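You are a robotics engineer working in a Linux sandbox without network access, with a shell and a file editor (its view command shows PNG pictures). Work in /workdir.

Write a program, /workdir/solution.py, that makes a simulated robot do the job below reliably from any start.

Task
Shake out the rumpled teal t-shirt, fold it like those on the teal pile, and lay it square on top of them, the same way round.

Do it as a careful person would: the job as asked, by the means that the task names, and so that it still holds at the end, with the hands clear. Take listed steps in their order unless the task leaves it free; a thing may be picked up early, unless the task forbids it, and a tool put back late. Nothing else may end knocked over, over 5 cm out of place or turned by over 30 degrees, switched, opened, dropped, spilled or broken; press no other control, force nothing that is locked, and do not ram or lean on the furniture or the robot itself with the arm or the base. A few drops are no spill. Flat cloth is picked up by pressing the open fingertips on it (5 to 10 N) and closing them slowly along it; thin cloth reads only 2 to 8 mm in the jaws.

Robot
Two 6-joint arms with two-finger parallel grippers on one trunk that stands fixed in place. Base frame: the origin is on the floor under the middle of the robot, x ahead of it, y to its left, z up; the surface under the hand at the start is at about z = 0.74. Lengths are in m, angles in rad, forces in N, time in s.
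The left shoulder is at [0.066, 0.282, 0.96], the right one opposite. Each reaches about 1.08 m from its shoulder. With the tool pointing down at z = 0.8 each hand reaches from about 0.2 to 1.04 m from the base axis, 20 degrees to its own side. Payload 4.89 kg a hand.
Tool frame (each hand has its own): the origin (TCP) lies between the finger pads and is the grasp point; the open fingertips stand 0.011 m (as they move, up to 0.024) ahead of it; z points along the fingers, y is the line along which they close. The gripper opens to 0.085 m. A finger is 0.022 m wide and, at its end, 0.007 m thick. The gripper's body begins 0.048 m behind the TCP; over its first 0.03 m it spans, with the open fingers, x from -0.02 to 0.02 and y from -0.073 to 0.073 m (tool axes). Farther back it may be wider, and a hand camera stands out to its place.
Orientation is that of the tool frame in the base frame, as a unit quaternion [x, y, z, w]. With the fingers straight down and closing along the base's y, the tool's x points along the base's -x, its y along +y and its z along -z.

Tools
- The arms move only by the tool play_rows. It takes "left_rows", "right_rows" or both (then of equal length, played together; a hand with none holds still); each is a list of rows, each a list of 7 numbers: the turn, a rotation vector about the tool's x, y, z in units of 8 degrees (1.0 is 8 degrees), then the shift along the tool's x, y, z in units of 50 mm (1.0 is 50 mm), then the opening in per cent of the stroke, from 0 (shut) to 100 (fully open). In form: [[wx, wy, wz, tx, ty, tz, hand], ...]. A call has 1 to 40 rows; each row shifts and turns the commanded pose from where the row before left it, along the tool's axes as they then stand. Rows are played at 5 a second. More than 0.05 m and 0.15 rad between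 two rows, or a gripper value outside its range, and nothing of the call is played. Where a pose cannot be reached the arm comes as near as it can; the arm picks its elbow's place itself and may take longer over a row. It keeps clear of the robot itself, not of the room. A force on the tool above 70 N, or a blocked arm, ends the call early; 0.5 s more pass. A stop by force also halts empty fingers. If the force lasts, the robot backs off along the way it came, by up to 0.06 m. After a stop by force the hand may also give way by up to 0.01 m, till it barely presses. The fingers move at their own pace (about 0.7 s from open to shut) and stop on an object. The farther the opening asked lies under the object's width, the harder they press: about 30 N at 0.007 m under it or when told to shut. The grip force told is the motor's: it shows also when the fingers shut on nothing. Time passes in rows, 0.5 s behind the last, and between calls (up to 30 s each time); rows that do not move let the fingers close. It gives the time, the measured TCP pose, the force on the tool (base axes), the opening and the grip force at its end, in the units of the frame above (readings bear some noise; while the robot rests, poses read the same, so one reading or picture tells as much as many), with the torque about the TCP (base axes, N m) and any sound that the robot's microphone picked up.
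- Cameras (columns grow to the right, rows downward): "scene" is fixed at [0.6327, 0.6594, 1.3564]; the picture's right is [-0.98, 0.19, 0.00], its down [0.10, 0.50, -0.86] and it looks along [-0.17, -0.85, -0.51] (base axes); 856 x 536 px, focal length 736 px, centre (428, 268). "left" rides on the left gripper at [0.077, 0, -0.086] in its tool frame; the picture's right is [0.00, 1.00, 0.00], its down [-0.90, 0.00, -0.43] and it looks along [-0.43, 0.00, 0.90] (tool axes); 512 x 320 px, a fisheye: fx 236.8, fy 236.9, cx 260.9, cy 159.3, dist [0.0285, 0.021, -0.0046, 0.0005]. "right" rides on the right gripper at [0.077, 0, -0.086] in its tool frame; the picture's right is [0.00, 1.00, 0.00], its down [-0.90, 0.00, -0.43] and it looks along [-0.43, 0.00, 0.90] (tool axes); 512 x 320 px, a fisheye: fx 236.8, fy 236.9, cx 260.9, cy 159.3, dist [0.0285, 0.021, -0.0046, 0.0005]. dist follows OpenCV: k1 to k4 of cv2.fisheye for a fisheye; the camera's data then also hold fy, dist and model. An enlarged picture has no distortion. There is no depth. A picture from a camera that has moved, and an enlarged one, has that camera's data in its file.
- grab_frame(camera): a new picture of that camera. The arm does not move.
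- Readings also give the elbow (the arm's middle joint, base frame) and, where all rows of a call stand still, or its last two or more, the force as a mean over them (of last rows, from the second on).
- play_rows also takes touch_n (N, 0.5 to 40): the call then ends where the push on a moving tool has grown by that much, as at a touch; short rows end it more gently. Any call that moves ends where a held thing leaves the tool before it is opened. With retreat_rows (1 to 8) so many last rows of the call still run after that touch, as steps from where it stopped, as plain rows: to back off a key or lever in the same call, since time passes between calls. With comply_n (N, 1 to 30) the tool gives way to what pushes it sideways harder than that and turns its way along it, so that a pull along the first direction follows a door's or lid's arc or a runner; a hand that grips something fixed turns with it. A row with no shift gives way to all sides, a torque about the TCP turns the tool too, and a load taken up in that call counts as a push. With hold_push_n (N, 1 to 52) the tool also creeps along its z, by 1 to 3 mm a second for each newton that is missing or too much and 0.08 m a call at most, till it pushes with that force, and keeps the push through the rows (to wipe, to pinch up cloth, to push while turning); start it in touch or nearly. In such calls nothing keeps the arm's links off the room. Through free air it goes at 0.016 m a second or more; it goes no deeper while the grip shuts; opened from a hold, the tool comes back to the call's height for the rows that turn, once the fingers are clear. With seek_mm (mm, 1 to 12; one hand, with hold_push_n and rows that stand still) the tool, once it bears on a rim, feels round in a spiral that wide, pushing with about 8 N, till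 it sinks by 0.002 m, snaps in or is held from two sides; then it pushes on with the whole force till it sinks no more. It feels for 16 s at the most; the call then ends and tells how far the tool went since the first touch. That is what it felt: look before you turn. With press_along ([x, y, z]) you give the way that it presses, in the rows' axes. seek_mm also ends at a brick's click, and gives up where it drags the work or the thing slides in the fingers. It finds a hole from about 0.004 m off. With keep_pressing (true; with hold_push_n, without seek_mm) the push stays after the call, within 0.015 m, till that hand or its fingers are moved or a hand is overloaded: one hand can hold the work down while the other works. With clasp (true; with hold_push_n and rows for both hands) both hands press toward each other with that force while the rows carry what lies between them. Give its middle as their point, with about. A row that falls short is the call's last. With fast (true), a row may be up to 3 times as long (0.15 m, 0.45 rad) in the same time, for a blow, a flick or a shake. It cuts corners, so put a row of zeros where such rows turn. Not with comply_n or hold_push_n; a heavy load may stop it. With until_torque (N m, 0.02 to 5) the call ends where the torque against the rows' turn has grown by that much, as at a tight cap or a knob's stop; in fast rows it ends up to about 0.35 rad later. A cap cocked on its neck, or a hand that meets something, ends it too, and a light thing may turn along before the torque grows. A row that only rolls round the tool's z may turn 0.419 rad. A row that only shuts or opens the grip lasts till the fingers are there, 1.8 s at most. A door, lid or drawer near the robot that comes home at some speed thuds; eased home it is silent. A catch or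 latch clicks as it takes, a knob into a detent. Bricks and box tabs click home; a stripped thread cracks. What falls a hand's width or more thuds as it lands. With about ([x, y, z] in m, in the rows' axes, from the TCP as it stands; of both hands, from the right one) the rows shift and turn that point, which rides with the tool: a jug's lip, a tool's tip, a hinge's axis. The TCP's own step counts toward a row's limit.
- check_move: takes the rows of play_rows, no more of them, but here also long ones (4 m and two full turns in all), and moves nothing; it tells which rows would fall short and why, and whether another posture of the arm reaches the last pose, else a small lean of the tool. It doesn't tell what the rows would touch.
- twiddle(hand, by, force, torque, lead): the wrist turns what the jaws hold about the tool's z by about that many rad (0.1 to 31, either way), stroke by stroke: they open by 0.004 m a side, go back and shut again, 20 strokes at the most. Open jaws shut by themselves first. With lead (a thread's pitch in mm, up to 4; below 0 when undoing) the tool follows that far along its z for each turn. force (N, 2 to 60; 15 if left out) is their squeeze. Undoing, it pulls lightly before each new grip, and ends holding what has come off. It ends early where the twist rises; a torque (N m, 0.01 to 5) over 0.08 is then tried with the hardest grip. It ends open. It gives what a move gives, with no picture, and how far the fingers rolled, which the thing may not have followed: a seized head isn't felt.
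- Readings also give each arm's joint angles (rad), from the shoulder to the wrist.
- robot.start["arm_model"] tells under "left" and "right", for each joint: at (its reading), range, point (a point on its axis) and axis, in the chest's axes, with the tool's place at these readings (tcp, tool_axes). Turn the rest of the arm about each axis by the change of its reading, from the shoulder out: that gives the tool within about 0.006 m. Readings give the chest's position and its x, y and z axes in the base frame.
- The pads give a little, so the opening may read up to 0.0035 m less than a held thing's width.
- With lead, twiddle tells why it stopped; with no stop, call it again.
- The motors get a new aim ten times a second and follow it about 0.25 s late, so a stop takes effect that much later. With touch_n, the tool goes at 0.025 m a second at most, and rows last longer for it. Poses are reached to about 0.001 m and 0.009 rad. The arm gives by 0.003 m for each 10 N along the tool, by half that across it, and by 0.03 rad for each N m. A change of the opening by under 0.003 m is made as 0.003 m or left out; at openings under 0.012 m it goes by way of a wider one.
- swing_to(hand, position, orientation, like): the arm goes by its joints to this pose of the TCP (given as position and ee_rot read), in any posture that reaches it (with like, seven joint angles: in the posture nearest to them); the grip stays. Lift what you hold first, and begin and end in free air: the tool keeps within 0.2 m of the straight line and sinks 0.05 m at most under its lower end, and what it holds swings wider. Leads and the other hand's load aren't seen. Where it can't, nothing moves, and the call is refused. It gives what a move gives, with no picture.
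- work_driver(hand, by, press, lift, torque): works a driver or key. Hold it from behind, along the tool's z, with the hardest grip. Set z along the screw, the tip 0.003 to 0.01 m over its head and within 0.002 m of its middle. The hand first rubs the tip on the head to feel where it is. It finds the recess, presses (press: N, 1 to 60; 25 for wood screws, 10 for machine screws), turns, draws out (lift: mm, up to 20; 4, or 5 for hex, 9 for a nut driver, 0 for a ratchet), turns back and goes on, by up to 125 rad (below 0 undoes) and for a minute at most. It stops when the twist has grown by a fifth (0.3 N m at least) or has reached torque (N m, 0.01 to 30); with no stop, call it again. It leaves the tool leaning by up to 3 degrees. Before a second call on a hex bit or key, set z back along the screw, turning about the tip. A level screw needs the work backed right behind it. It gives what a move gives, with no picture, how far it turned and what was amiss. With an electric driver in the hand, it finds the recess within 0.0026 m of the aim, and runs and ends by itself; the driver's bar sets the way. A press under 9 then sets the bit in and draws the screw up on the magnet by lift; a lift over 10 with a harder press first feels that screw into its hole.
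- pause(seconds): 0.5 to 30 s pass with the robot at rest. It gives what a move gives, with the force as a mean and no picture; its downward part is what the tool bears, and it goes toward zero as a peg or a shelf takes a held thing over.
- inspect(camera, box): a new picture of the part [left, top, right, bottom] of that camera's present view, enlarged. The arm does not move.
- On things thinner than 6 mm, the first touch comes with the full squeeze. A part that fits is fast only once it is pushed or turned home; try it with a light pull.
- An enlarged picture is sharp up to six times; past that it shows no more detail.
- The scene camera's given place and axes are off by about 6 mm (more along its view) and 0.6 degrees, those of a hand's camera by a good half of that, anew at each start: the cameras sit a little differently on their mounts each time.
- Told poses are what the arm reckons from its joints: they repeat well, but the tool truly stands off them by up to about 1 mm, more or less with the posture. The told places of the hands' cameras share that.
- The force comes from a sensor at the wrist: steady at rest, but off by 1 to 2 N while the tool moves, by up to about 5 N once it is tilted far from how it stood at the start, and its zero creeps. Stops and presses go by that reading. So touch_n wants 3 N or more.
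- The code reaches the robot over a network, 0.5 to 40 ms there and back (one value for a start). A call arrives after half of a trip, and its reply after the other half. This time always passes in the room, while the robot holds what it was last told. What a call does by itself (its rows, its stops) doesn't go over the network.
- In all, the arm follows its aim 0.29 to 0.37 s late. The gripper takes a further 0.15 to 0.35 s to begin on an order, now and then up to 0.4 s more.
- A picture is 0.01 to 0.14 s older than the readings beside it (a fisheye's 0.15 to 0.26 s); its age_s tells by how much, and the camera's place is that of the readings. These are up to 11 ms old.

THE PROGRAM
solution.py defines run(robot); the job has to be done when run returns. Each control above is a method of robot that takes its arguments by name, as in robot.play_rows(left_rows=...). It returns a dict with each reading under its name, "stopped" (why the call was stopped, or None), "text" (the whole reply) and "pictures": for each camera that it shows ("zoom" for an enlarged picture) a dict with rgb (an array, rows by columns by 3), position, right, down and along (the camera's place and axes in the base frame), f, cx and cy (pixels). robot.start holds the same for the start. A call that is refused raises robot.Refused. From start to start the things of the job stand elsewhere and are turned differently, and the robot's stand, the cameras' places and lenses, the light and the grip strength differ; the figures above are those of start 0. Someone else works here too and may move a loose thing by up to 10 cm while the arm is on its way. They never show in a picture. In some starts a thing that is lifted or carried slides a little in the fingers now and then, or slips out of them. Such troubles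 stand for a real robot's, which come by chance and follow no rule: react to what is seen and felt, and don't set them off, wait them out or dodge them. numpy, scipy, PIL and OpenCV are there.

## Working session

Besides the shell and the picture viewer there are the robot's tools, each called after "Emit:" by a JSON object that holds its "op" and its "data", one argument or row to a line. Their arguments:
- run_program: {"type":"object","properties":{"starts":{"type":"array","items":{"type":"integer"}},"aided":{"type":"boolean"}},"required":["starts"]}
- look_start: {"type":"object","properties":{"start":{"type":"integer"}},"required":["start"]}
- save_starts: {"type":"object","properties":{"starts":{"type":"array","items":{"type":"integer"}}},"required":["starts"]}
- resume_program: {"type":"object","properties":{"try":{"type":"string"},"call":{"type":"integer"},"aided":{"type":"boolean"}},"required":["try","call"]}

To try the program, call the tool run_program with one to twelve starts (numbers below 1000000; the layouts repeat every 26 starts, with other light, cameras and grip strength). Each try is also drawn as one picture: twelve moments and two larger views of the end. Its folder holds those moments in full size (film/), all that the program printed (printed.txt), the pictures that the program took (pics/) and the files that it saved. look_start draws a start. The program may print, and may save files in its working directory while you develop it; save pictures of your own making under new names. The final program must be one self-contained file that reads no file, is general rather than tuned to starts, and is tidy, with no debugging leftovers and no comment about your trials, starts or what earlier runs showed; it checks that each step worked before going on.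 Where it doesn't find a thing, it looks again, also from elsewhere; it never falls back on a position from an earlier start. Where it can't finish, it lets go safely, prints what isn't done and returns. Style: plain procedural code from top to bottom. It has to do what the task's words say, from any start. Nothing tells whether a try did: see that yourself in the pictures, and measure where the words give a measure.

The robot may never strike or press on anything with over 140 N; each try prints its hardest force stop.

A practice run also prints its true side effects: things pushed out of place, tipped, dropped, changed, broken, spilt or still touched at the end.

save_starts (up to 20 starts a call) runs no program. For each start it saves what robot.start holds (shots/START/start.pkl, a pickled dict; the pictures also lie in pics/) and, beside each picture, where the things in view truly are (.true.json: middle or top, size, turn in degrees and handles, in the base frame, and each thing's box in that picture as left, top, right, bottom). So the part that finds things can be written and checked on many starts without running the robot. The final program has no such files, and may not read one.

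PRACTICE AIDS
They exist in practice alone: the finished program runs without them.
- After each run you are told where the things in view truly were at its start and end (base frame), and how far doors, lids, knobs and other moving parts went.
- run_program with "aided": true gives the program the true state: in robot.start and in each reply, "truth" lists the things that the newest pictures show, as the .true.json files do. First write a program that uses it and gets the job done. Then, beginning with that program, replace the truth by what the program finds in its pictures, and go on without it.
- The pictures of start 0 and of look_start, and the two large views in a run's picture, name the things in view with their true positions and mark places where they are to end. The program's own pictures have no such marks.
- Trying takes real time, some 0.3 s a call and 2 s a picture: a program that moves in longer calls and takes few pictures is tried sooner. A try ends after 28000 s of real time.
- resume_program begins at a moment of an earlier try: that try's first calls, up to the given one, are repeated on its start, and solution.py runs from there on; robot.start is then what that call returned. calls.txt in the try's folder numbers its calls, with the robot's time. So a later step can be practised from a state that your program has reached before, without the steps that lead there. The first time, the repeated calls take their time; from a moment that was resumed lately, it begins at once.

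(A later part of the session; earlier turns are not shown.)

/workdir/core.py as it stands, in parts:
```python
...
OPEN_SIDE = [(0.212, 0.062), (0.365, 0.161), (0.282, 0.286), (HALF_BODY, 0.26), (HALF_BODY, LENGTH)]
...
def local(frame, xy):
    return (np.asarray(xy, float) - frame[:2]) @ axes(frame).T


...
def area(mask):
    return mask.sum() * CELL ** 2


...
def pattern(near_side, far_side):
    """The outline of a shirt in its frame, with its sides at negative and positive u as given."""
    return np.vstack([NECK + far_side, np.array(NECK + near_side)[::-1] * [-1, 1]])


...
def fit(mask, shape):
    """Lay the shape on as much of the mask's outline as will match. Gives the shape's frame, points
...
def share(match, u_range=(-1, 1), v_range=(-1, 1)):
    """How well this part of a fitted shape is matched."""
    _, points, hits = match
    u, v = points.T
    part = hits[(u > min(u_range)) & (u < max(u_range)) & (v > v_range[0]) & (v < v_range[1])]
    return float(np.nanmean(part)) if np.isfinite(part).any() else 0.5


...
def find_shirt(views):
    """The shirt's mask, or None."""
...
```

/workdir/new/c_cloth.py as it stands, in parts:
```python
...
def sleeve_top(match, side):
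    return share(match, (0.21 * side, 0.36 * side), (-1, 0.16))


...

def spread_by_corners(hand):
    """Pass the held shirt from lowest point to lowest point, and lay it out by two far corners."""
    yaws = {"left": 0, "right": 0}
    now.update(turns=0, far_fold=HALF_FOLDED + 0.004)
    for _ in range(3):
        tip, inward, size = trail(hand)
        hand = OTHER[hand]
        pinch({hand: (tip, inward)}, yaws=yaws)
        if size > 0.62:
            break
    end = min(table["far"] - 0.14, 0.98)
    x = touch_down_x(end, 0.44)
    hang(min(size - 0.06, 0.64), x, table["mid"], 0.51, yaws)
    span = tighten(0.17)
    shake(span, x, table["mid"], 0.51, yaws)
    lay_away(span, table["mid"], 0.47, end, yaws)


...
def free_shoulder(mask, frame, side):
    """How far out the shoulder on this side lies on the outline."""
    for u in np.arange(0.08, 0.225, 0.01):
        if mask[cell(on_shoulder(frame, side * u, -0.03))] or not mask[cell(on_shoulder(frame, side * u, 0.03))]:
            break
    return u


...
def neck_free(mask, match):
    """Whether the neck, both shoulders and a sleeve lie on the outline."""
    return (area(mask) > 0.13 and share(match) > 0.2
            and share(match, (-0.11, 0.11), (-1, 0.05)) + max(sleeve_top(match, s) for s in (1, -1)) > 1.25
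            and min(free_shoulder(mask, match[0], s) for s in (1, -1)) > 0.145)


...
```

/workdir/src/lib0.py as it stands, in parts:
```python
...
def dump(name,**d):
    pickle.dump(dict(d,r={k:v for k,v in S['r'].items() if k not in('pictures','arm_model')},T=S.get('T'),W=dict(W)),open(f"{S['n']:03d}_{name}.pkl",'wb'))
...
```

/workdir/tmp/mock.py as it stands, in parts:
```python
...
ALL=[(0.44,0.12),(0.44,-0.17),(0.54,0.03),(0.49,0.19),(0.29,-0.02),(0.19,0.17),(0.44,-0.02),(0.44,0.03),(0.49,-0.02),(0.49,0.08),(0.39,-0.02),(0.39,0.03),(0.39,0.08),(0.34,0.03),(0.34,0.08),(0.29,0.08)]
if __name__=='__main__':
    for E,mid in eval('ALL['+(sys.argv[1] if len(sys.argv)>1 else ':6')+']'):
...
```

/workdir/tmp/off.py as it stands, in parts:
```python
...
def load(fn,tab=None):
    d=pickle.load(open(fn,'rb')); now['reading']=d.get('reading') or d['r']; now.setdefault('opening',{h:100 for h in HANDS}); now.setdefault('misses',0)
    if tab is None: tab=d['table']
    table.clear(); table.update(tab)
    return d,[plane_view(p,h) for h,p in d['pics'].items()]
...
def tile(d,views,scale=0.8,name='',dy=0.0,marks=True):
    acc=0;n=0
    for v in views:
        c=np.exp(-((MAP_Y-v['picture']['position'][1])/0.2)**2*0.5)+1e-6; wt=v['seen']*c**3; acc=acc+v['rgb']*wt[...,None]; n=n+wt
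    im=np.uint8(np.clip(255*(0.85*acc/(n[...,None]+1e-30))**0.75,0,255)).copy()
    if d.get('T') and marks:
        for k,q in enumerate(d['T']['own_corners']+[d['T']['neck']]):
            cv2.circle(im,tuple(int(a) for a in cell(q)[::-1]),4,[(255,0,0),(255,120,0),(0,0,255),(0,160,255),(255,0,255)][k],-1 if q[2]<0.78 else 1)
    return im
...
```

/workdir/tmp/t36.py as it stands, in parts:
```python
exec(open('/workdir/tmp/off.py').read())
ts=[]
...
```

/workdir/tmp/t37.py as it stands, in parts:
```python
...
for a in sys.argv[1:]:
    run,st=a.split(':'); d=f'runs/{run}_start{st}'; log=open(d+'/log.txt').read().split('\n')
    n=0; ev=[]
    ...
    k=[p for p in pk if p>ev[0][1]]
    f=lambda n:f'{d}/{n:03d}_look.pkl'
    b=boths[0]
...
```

View /workdir/tmp/m1.png

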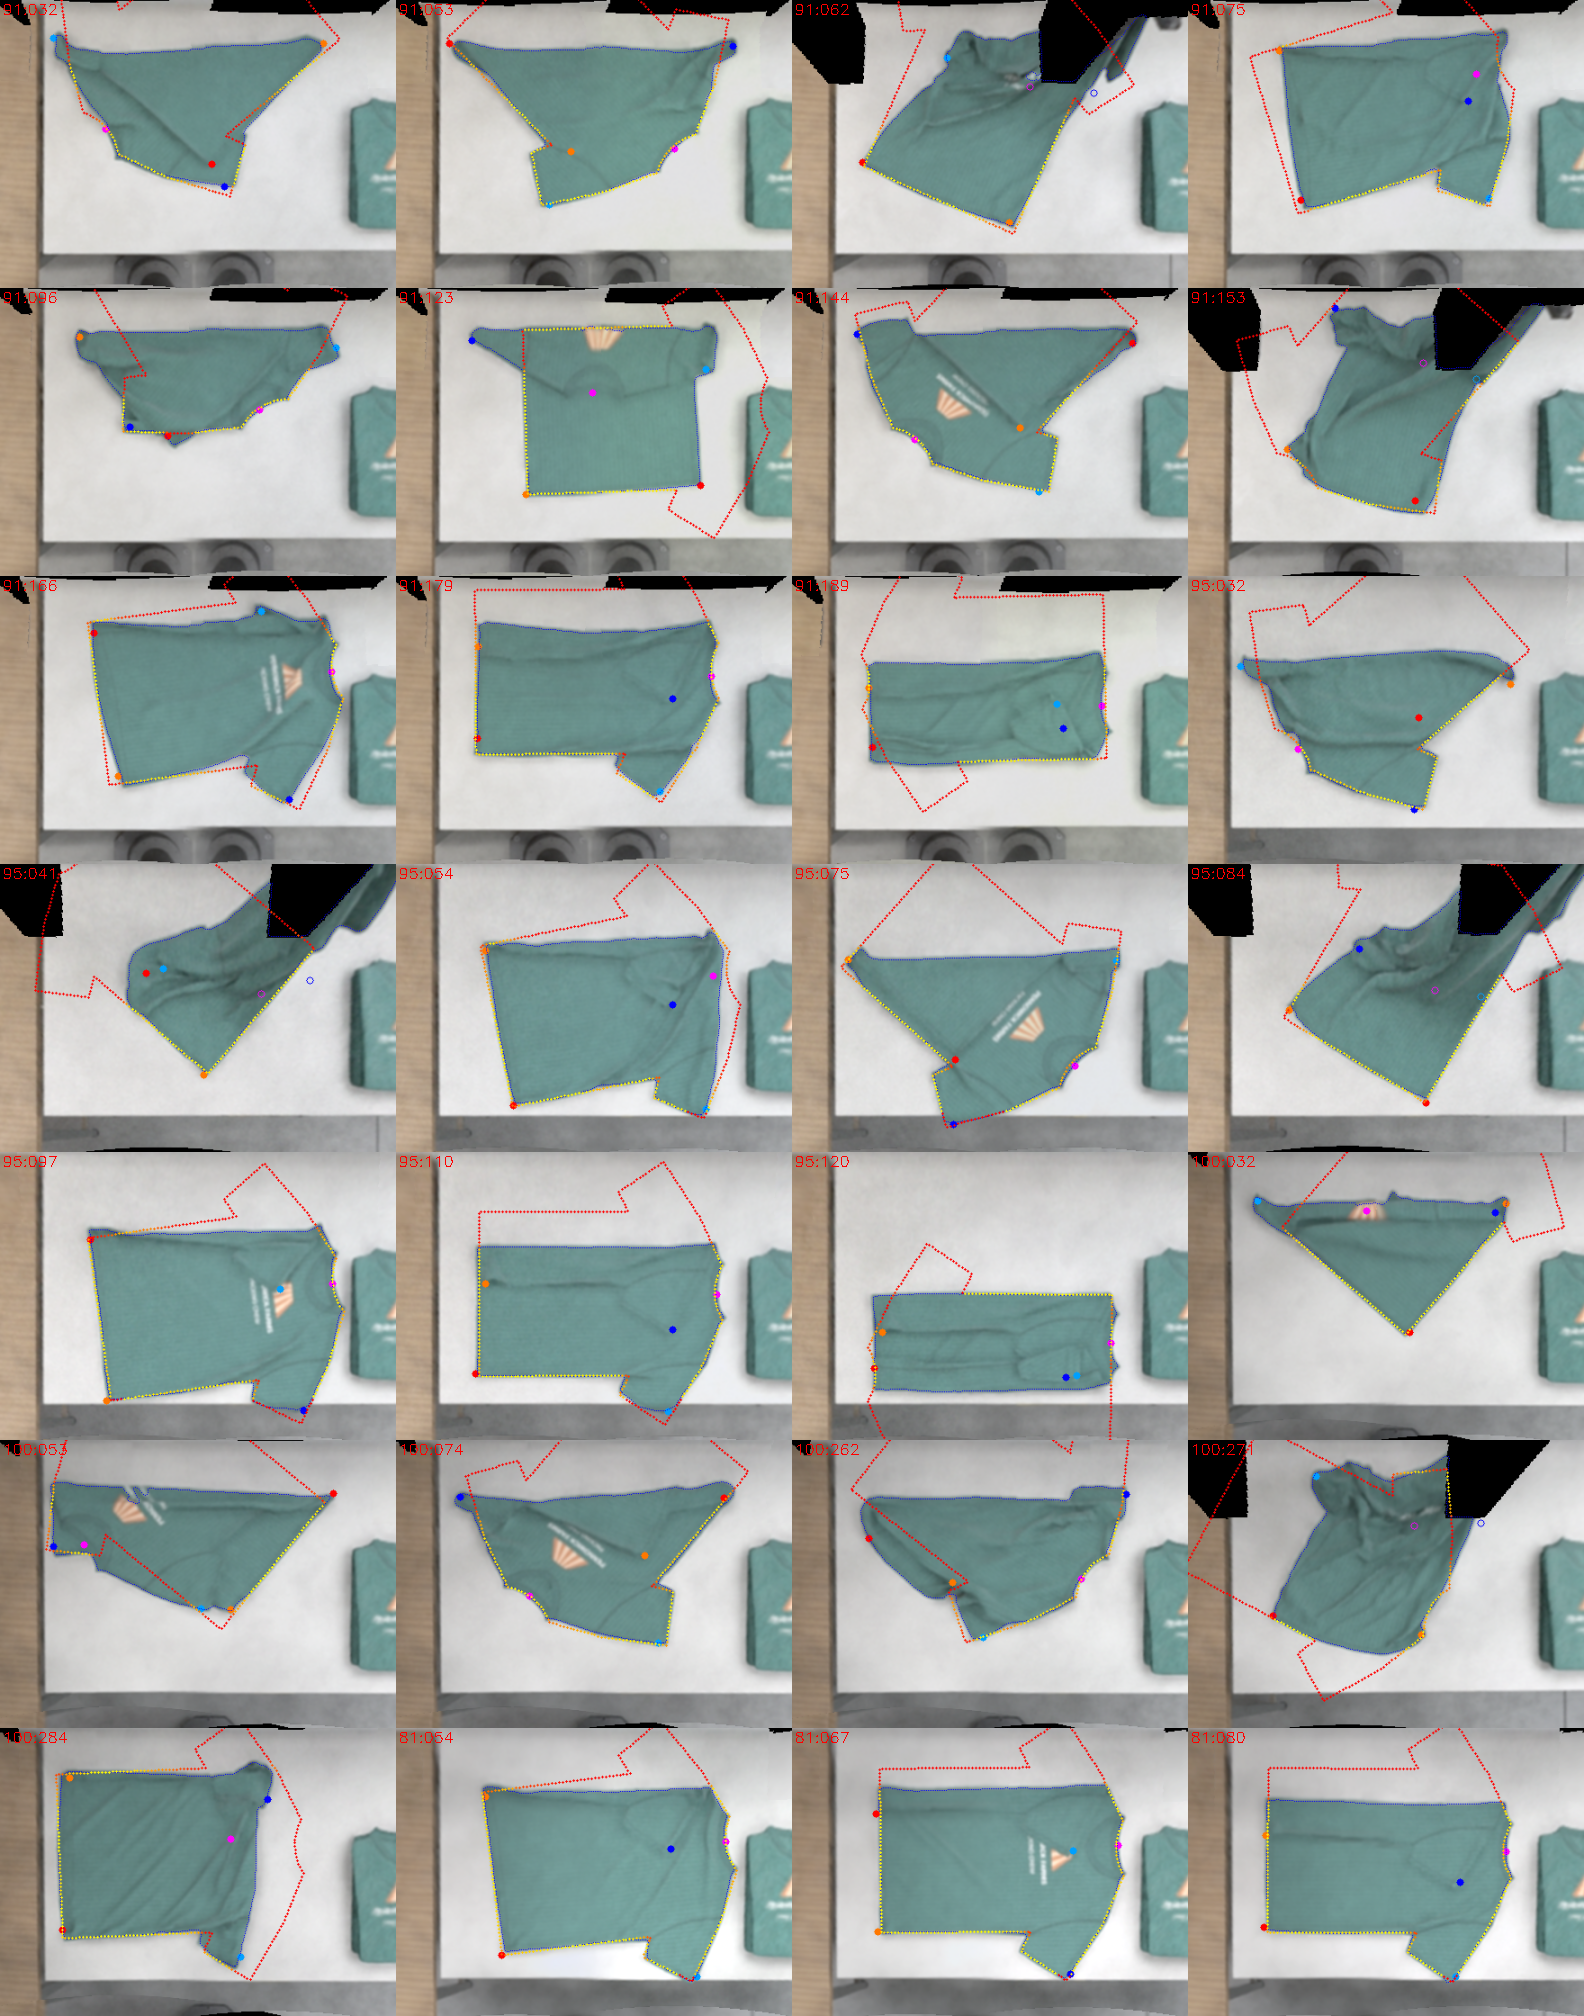

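```bash
cd /workdir && cat > tmp/t38.py <<'EOF'
exec(open('/workdir/tmp/off.py').read())
def lays(kind,runs='02[134]'):
    out=[]
    for d in sorted(glob.glob(f'/workdir/runs/{runs}_start*')):
        log=open(d+'/log.txt').read().split('\n'); cur=None; T=None
        for l in log:
            if l.startswith('== '):
                if cur==kind and T: out.append((d,T,l.split()[1]))
                cur=l.split()[1]; T=None; done=False
            if l.startswith('-> '): done=True
            if l.startswith('!! '): cur=None
            if l.startswith('      T') and cur and done: T=int(l.split()[1])
    return out
if __name__=='__main__':
  res=[]
  for d,n,nxt in lays('spread_by_corners'):
    D,views=load(f'{d}/{n:03d}_look.pkl'); mask=find_shirt(views); match=fit(mask,pattern(OPEN_SIDE,OPEN_SIDE)); f=match[0]
    res.append((d,n,nxt,mask,match,D['T'],dict(table)))
    T=D['T']; nk=local(f,T['neck'][:2]); hem=[local(f,c[:2]) for c in T['own_corners'][:2]]
    sp=[np.array([s*0.175,0.06]) for s in (1,-1)]; near=min(np.linalg.norm(h-q) for h in hem for q in sp)
    print(d[-11:].replace('_start',':'),n,nxt[10:15],'OK ' if neck_free(mask,match) else '   ','area %.3f all %.2f neck %.2f slv %.2f %.2f sh %.2f %.2f free %.2f %.2f'%(area(mask),share(match),share(match,(-.11,.11),(-1,.05)),*[sleeve_top(match,s) for s in (1,-1)],*[share(match,(s*.08,s*.2),(-1,.08)) for s in (1,-1)],*[free_shoulder(mask,f,s) for s in (1,-1)]),'| neck err',np.round(nk-[0,0.02],3),'hem-to-pinch %.3f'%near)
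  pickle.dump(res,open('/workdir/tmp/diag.pkl','wb'))
EOF
python3 tmp/t38.py
```

```text
021:26 33 corne     area 0.187 all 0.35 neck 0.02 slv 0.89 0.00 sh 0.65 0.00 free 0.08 0.08 | neck err [0.145 0.064] hem-to-pinch 0.577
021:26 52 corne     area 0.178 all 0.20 neck 0.61 slv 0.95 0.01 sh 0.95 0.51 free 0.22 0.08 | neck err [-0.006  0.003] hem-to-pinch 0.251
021:26 71 corne     area 0.254 all 0.54 neck 0.61 slv 0.81 0.00 sh 0.86 0.00 free 0.22 0.08 | neck err [-0.015 -0.001] hem-to-pinch 0.609
021:26 90 corne OK  area 0.179 all 0.25 neck 0.95 slv 0.80 0.03 sh 0.91 0.98 free 0.22 0.21 | neck err [ 0.001 -0.005] hem-to-pinch 0.289
021:26 109 shoul OK  area 0.214 all 0.46 neck 0.90 slv 0.88 0.85 sh 0.97 0.86 free 0.22 0.22 | neck err [-0.007 -0.003] hem-to-pinch 0.145
021:26 160 shoul OK  area 0.232 all 0.38 neck 0.33 slv 0.68 0.95 sh 0.90 0.86 free 0.22 0.22 | neck err [-0.008 -0.021] hem-to-pinch 0.310
021:29 27 shoul OK  area 0.229 all 0.38 neck 0.82 slv 0.98 0.21 sh 0.97 0.67 free 0.22 0.22 | neck err [-0.011 -0.004] hem-to-pinch 0.334
021:29 102 shoul     area 0.159 all 0.28 neck 0.83 slv 0.00 0.90 sh 0.39 0.95 free 0.13 0.22 | neck err [ 0.003 -0.012] hem-to-pinch 0.358
021:29 141 corne     area 0.239 all 0.45 neck 0.00 slv 0.00 0.00 sh 0.00 0.00 free 0.08 0.08 | neck err [-0.005  0.345] hem-to-pinch 0.618
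021:29 160 shoul OK  area 0.205 all 0.40 neck 0.92 slv 0.69 0.92 sh 0.95 0.86 free 0.22 0.22 | neck err [ 0.004 -0.009] hem-to-pinch 0.114
021:35 27 shoul OK  area 0.207 all 0.43 neck 0.73 slv 0.74 0.42 sh 0.96 0.72 free 0.22 0.22 | neck err [-0.011 -0.005] hem-to-pinch 0.214
021:39 27 corne OK  area 0.213 all 0.43 neck 0.64 slv 0.87 0.59 sh 0.97 0.70 free 0.22 0.22 | neck err [-0.013  0.009] hem-to-pinch 0.232
021:39 46 corne OK  area 0.170 all 0.27 neck 0.53 slv 0.46 0.94 sh 0.97 0.59 free 0.22 0.22 | neck err [0.001 0.002] hem-to-pinch 0.006
021:39 65 corne     area 0.109 all 0.30 neck 0.00 slv 0.00 0.00 sh 0.00 0.00 free 0.08 0.08 | neck err [0.151 0.446] hem-to-pinch 0.608
021:39 84 corne OK  area 0.154 all 0.21 neck 0.88 slv 0.00 0.91 sh 0.63 0.79 free 0.17 0.22 | neck err [-0.003 -0.001] hem-to-pinch 0.221
021:39 103 corne     area 0.207 all 0.49 neck 0.13 slv 0.00 0.93 sh 0.00 0.93 free 0.08 0.22 | neck err [-0.086  0.023] hem-to-pinch 0.594
021:39 122 corne     area 0.191 all 0.26 neck 0.19 slv 0.00 0.14 sh 0.00 0.85 free 0.08 0.22 | neck err [-0.086 -0.01 ] hem-to-pinch 0.526
021:39 147 corne     area 0.154 all 0.21 neck 0.28 slv 0.00 0.96 sh 0.00 0.98 free 0.08 0.22 | neck err [0.227 0.435] hem-to-pinch 0.026
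021:39 166 corne     area 0.189 all 0.28 neck 0.75 slv 0.00 0.95 sh 0.05 0.96 free 0.14 0.22 | neck err [0.003 0.002] hem-to-pinch 0.037
021:43 27 corne     area 0.076 all 0.18 neck 0.33 slv 0.00 0.98 sh 0.86 0.94 free 0.19 0.22 | neck err [-0.261  0.101] hem-to-pinch 0.012
021:43 46 shoul OK  area 0.217 all 0.40 neck 0.82 slv 0.98 0.41 sh 0.95 0.96 free 0.22 0.22 | neck err [-0.013 -0.012] hem-to-pinch 0.201
021:43 133 corne OK  area 0.169 all 0.21 neck 0.80 slv 0.02 0.65 sh 0.57 0.77 free 0.21 0.22 | neck err [-0.03   0.003] hem-to-pinch 0.265
021:43 152 corne     area 0.108 all 0.32 neck 0.00 slv 0.12 0.00 sh 0.00 0.00 free 0.08 0.08 | neck err [0.177 0.424] hem-to-pinch 0.603
021:43 171 corne     area 0.181 all 0.21 neck 0.22 slv 0.08 0.00 sh 0.76 0.00 free 0.22 0.08 | neck err [0.166 0.083] hem-to-pinch 0.545
021:48 27 shoul OK  area 0.173 all 0.35 neck 0.82 slv 0.59 0.00 sh 0.98 0.83 free 0.22 0.22 | neck err [-0.015 -0.005] hem-to-pinch 0.128
021:48 90 shoul OK  area 0.212 all 0.45 neck 0.89 slv 0.73 0.94 sh 0.86 0.84 free 0.22 0.22 | neck err [ 0.009 -0.005] hem-to-pinch 0.136
021:48 174 corne     area 0.062 all 0.23 neck 0.74 slv 0.50 0.84 sh 0.09 0.81 free 0.13 0.22 | neck err [-0.317  0.126] hem-to-pinch 0.061
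023:52 27 shoul OK  area 0.185 all 0.33 neck 0.62 slv 0.93 0.24 sh 0.96 0.66 free 0.22 0.21 | neck err [-0.003 -0.015] hem-to-pinch 0.348
023:52 114 shoul OK  area 0.203 all 0.39 neck 0.90 slv 0.66 0.57 sh 0.84 0.94 free 0.22 0.22 | neck err [0.011 0.003] hem-to-pinch 0.184
023:57 33 corne     area 0.206 all 0.46 neck 0.11 slv 0.93 0.00 sh 0.55 0.00 free 0.22 0.08 | neck err [0.084 0.028] hem-to-pinch 0.611
023:57 52 corne     area 0.185 all 0.19 neck 0.80 slv 0.04 0.43 sh 0.65 0.86 free 0.22 0.22 | neck err [-0.142  0.003] hem-to-pinch 0.017
023:57 71 corne     area 0.206 all 0.42 neck 0.20 slv 0.91 0.00 sh 0.94 0.00 free 0.22 0.08 | neck err [0.07  0.014] hem-to-pinch 0.597
023:57 90 corne     area 0.173 all 0.14 neck 0.67 slv 0.17 0.21 sh 0.76 0.30 free 0.22 0.10 | neck err [-0.136  0.027] hem-to-pinch 0.243
023:57 109 shoul OK  area 0.180 all 0.37 neck 0.70 slv 0.86 0.07 sh 0.84 0.67 free 0.22 0.22 | neck err [-0.011 -0.017] hem-to-pinch 0.267
023:60 27 shoul OK  area 0.216 all 0.46 neck 0.87 slv 0.98 0.64 sh 0.97 0.98 free 0.22 0.22 | neck err [-0.006 -0.004] hem-to-pinch 0.237
023:63 27 corne     area 0.172 all 0.29 neck 0.55 slv 0.97 0.04 sh 0.98 0.04 free 0.22 0.08 | neck err [-0.003 -0.004] hem-to-pinch 0.304
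023:63 46 shoul OK  area 0.217 all 0.43 neck 0.71 slv 0.43 0.70 sh 0.90 0.94 free 0.22 0.22 | neck err [-0.009 -0.012] hem-to-pinch 0.242
023:69 27 shoul OK  area 0.212 all 0.37 neck 0.82 slv 0.50 0.28 sh 0.93 0.36 free 0.22 0.20 | neck err [-0.017  0.002] hem-to-pinch 0.250
023:74 27 shoul OK  area 0.175 all 0.32 neck 0.63 slv 0.85 0.04 sh 0.80 0.61 free 0.22 0.22 | neck err [-0.001  0.005] hem-to-pinch 0.148
023:74 99 corne     area 0.192 all 0.37 neck 0.01 slv 0.00 0.91 sh 0.00 0.68 free 0.08 0.08 | neck err [-0.108  0.062] hem-to-pinch 0.595
023:74 118 shoul OK  area 0.180 all 0.23 neck 0.69 slv 0.00 0.96 sh 0.11 0.97 free 0.17 0.22 | neck err [0.011 0.004] hem-to-pinch 0.118
24:100 32 corne     area 0.138 all 0.33 neck 0.00 slv 0.00 0.00 sh 0.00 0.00 free 0.08 0.08 | neck err [0.081 0.465] hem-to-pinch 0.161
24:100 53 corne     area 0.180 all 0.25 neck 0.00 slv 0.63 0.00 sh 0.01 0.00 free 0.08 0.08 | neck err [0.287 0.213] hem-to-pinch 0.602
24:100 74 shoul OK  area 0.199 all 0.41 neck 0.82 slv 0.87 0.32 sh 0.63 0.86 free 0.22 0.22 | neck err [-0.014 -0.001] hem-to-pinch 0.253
24:100 262 shoul OK  area 0.195 all 0.23 neck 0.84 slv 0.18 0.74 sh 0.73 0.86 free 0.22 0.22 | neck err [-0.026 -0.002] hem-to-pinch 0.246
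024:78 32 corne     area 0.187 all 0.31 neck 0.38 slv 0.61 0.29 sh 0.98 0.96 free 0.22 0.22 | neck err [-0.074 -0.019] hem-to-pinch 0.099
024:78 53 shoul OK  area 0.212 all 0.45 neck 0.66 slv 0.67 0.95 sh 0.98 0.71 free 0.22 0.22 | neck err [ 0.015 -0.01 ] hem-to-pinch 0.178
024:78 161 corne     area 0.143 all 0.16 neck 0.72 slv 0.00 0.25 sh 0.80 0.80 free 0.18 0.22 | neck err [0.069 0.007] hem-to-pinch 0.273
024:78 182 shoul OK  area 0.222 all 0.41 neck 0.62 slv 0.61 0.87 sh 0.87 0.70 free 0.22 0.22 | neck err [ 0.012 -0.01 ] hem-to-pinch 0.149
024:81 32 shoul OK  area 0.188 all 0.39 neck 0.68 slv 0.97 0.28 sh 0.91 0.51 free 0.22 0.22 | neck err [-0.007 -0.02 ] hem-to-pinch 0.184
024:87 32 shoul OK  area 0.213 all 0.41 neck 0.91 slv 0.89 0.17 sh 0.90 0.78 free 0.22 0.22 | neck err [-0.009 -0.002] hem-to-pinch 0.245
024:91 32 corne     area 0.175 all 0.28 neck 0.56 slv 0.46 0.03 sh 0.93 0.57 free 0.22 0.22 | neck err [-0.001 -0.003] hem-to-pinch 0.149
024:91 53 shoul OK  area 0.198 all 0.43 neck 0.85 slv 0.23 0.96 sh 0.97 0.92 free 0.22 0.22 | neck err [ 0.007 -0.007] hem-to-pinch 0.151
024:91 96 shoul OK  area 0.152 all 0.22 neck 0.87 slv 0.06 0.60 sh 0.65 0.92 free 0.21 0.22 | neck err [-0.007 -0.005] hem-to-pinch 0.091
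024:91 123 corne     area 0.233 all 0.44 neck 0.00 slv 0.00 0.00 sh 0.00 0.00 free 0.08 0.08 | neck err [0.049 0.465] hem-to-pinch 0.140
024:91 144 shoul OK  area 0.217 all 0.43 neck 0.94 slv 0.96 0.69 sh 0.91 0.85 free 0.22 0.22 | neck err [-0.007 -0.005] hem-to-pinch 0.178
024:95 32 shoul OK  area 0.184 all 0.36 neck 0.60 slv 0.95 0.01 sh 0.84 0.23 free 0.22 0.22 | neck err [ 0.01  -0.008] hem-to-pinch 0.260
024:95 75 shoul OK  area 0.221 all 0.45 neck 0.76 slv 0.56 0.99 sh 0.93 0.90 free 0.22 0.22 | neck err [ 0.    -0.013] hem-to-pinch 0.211
```

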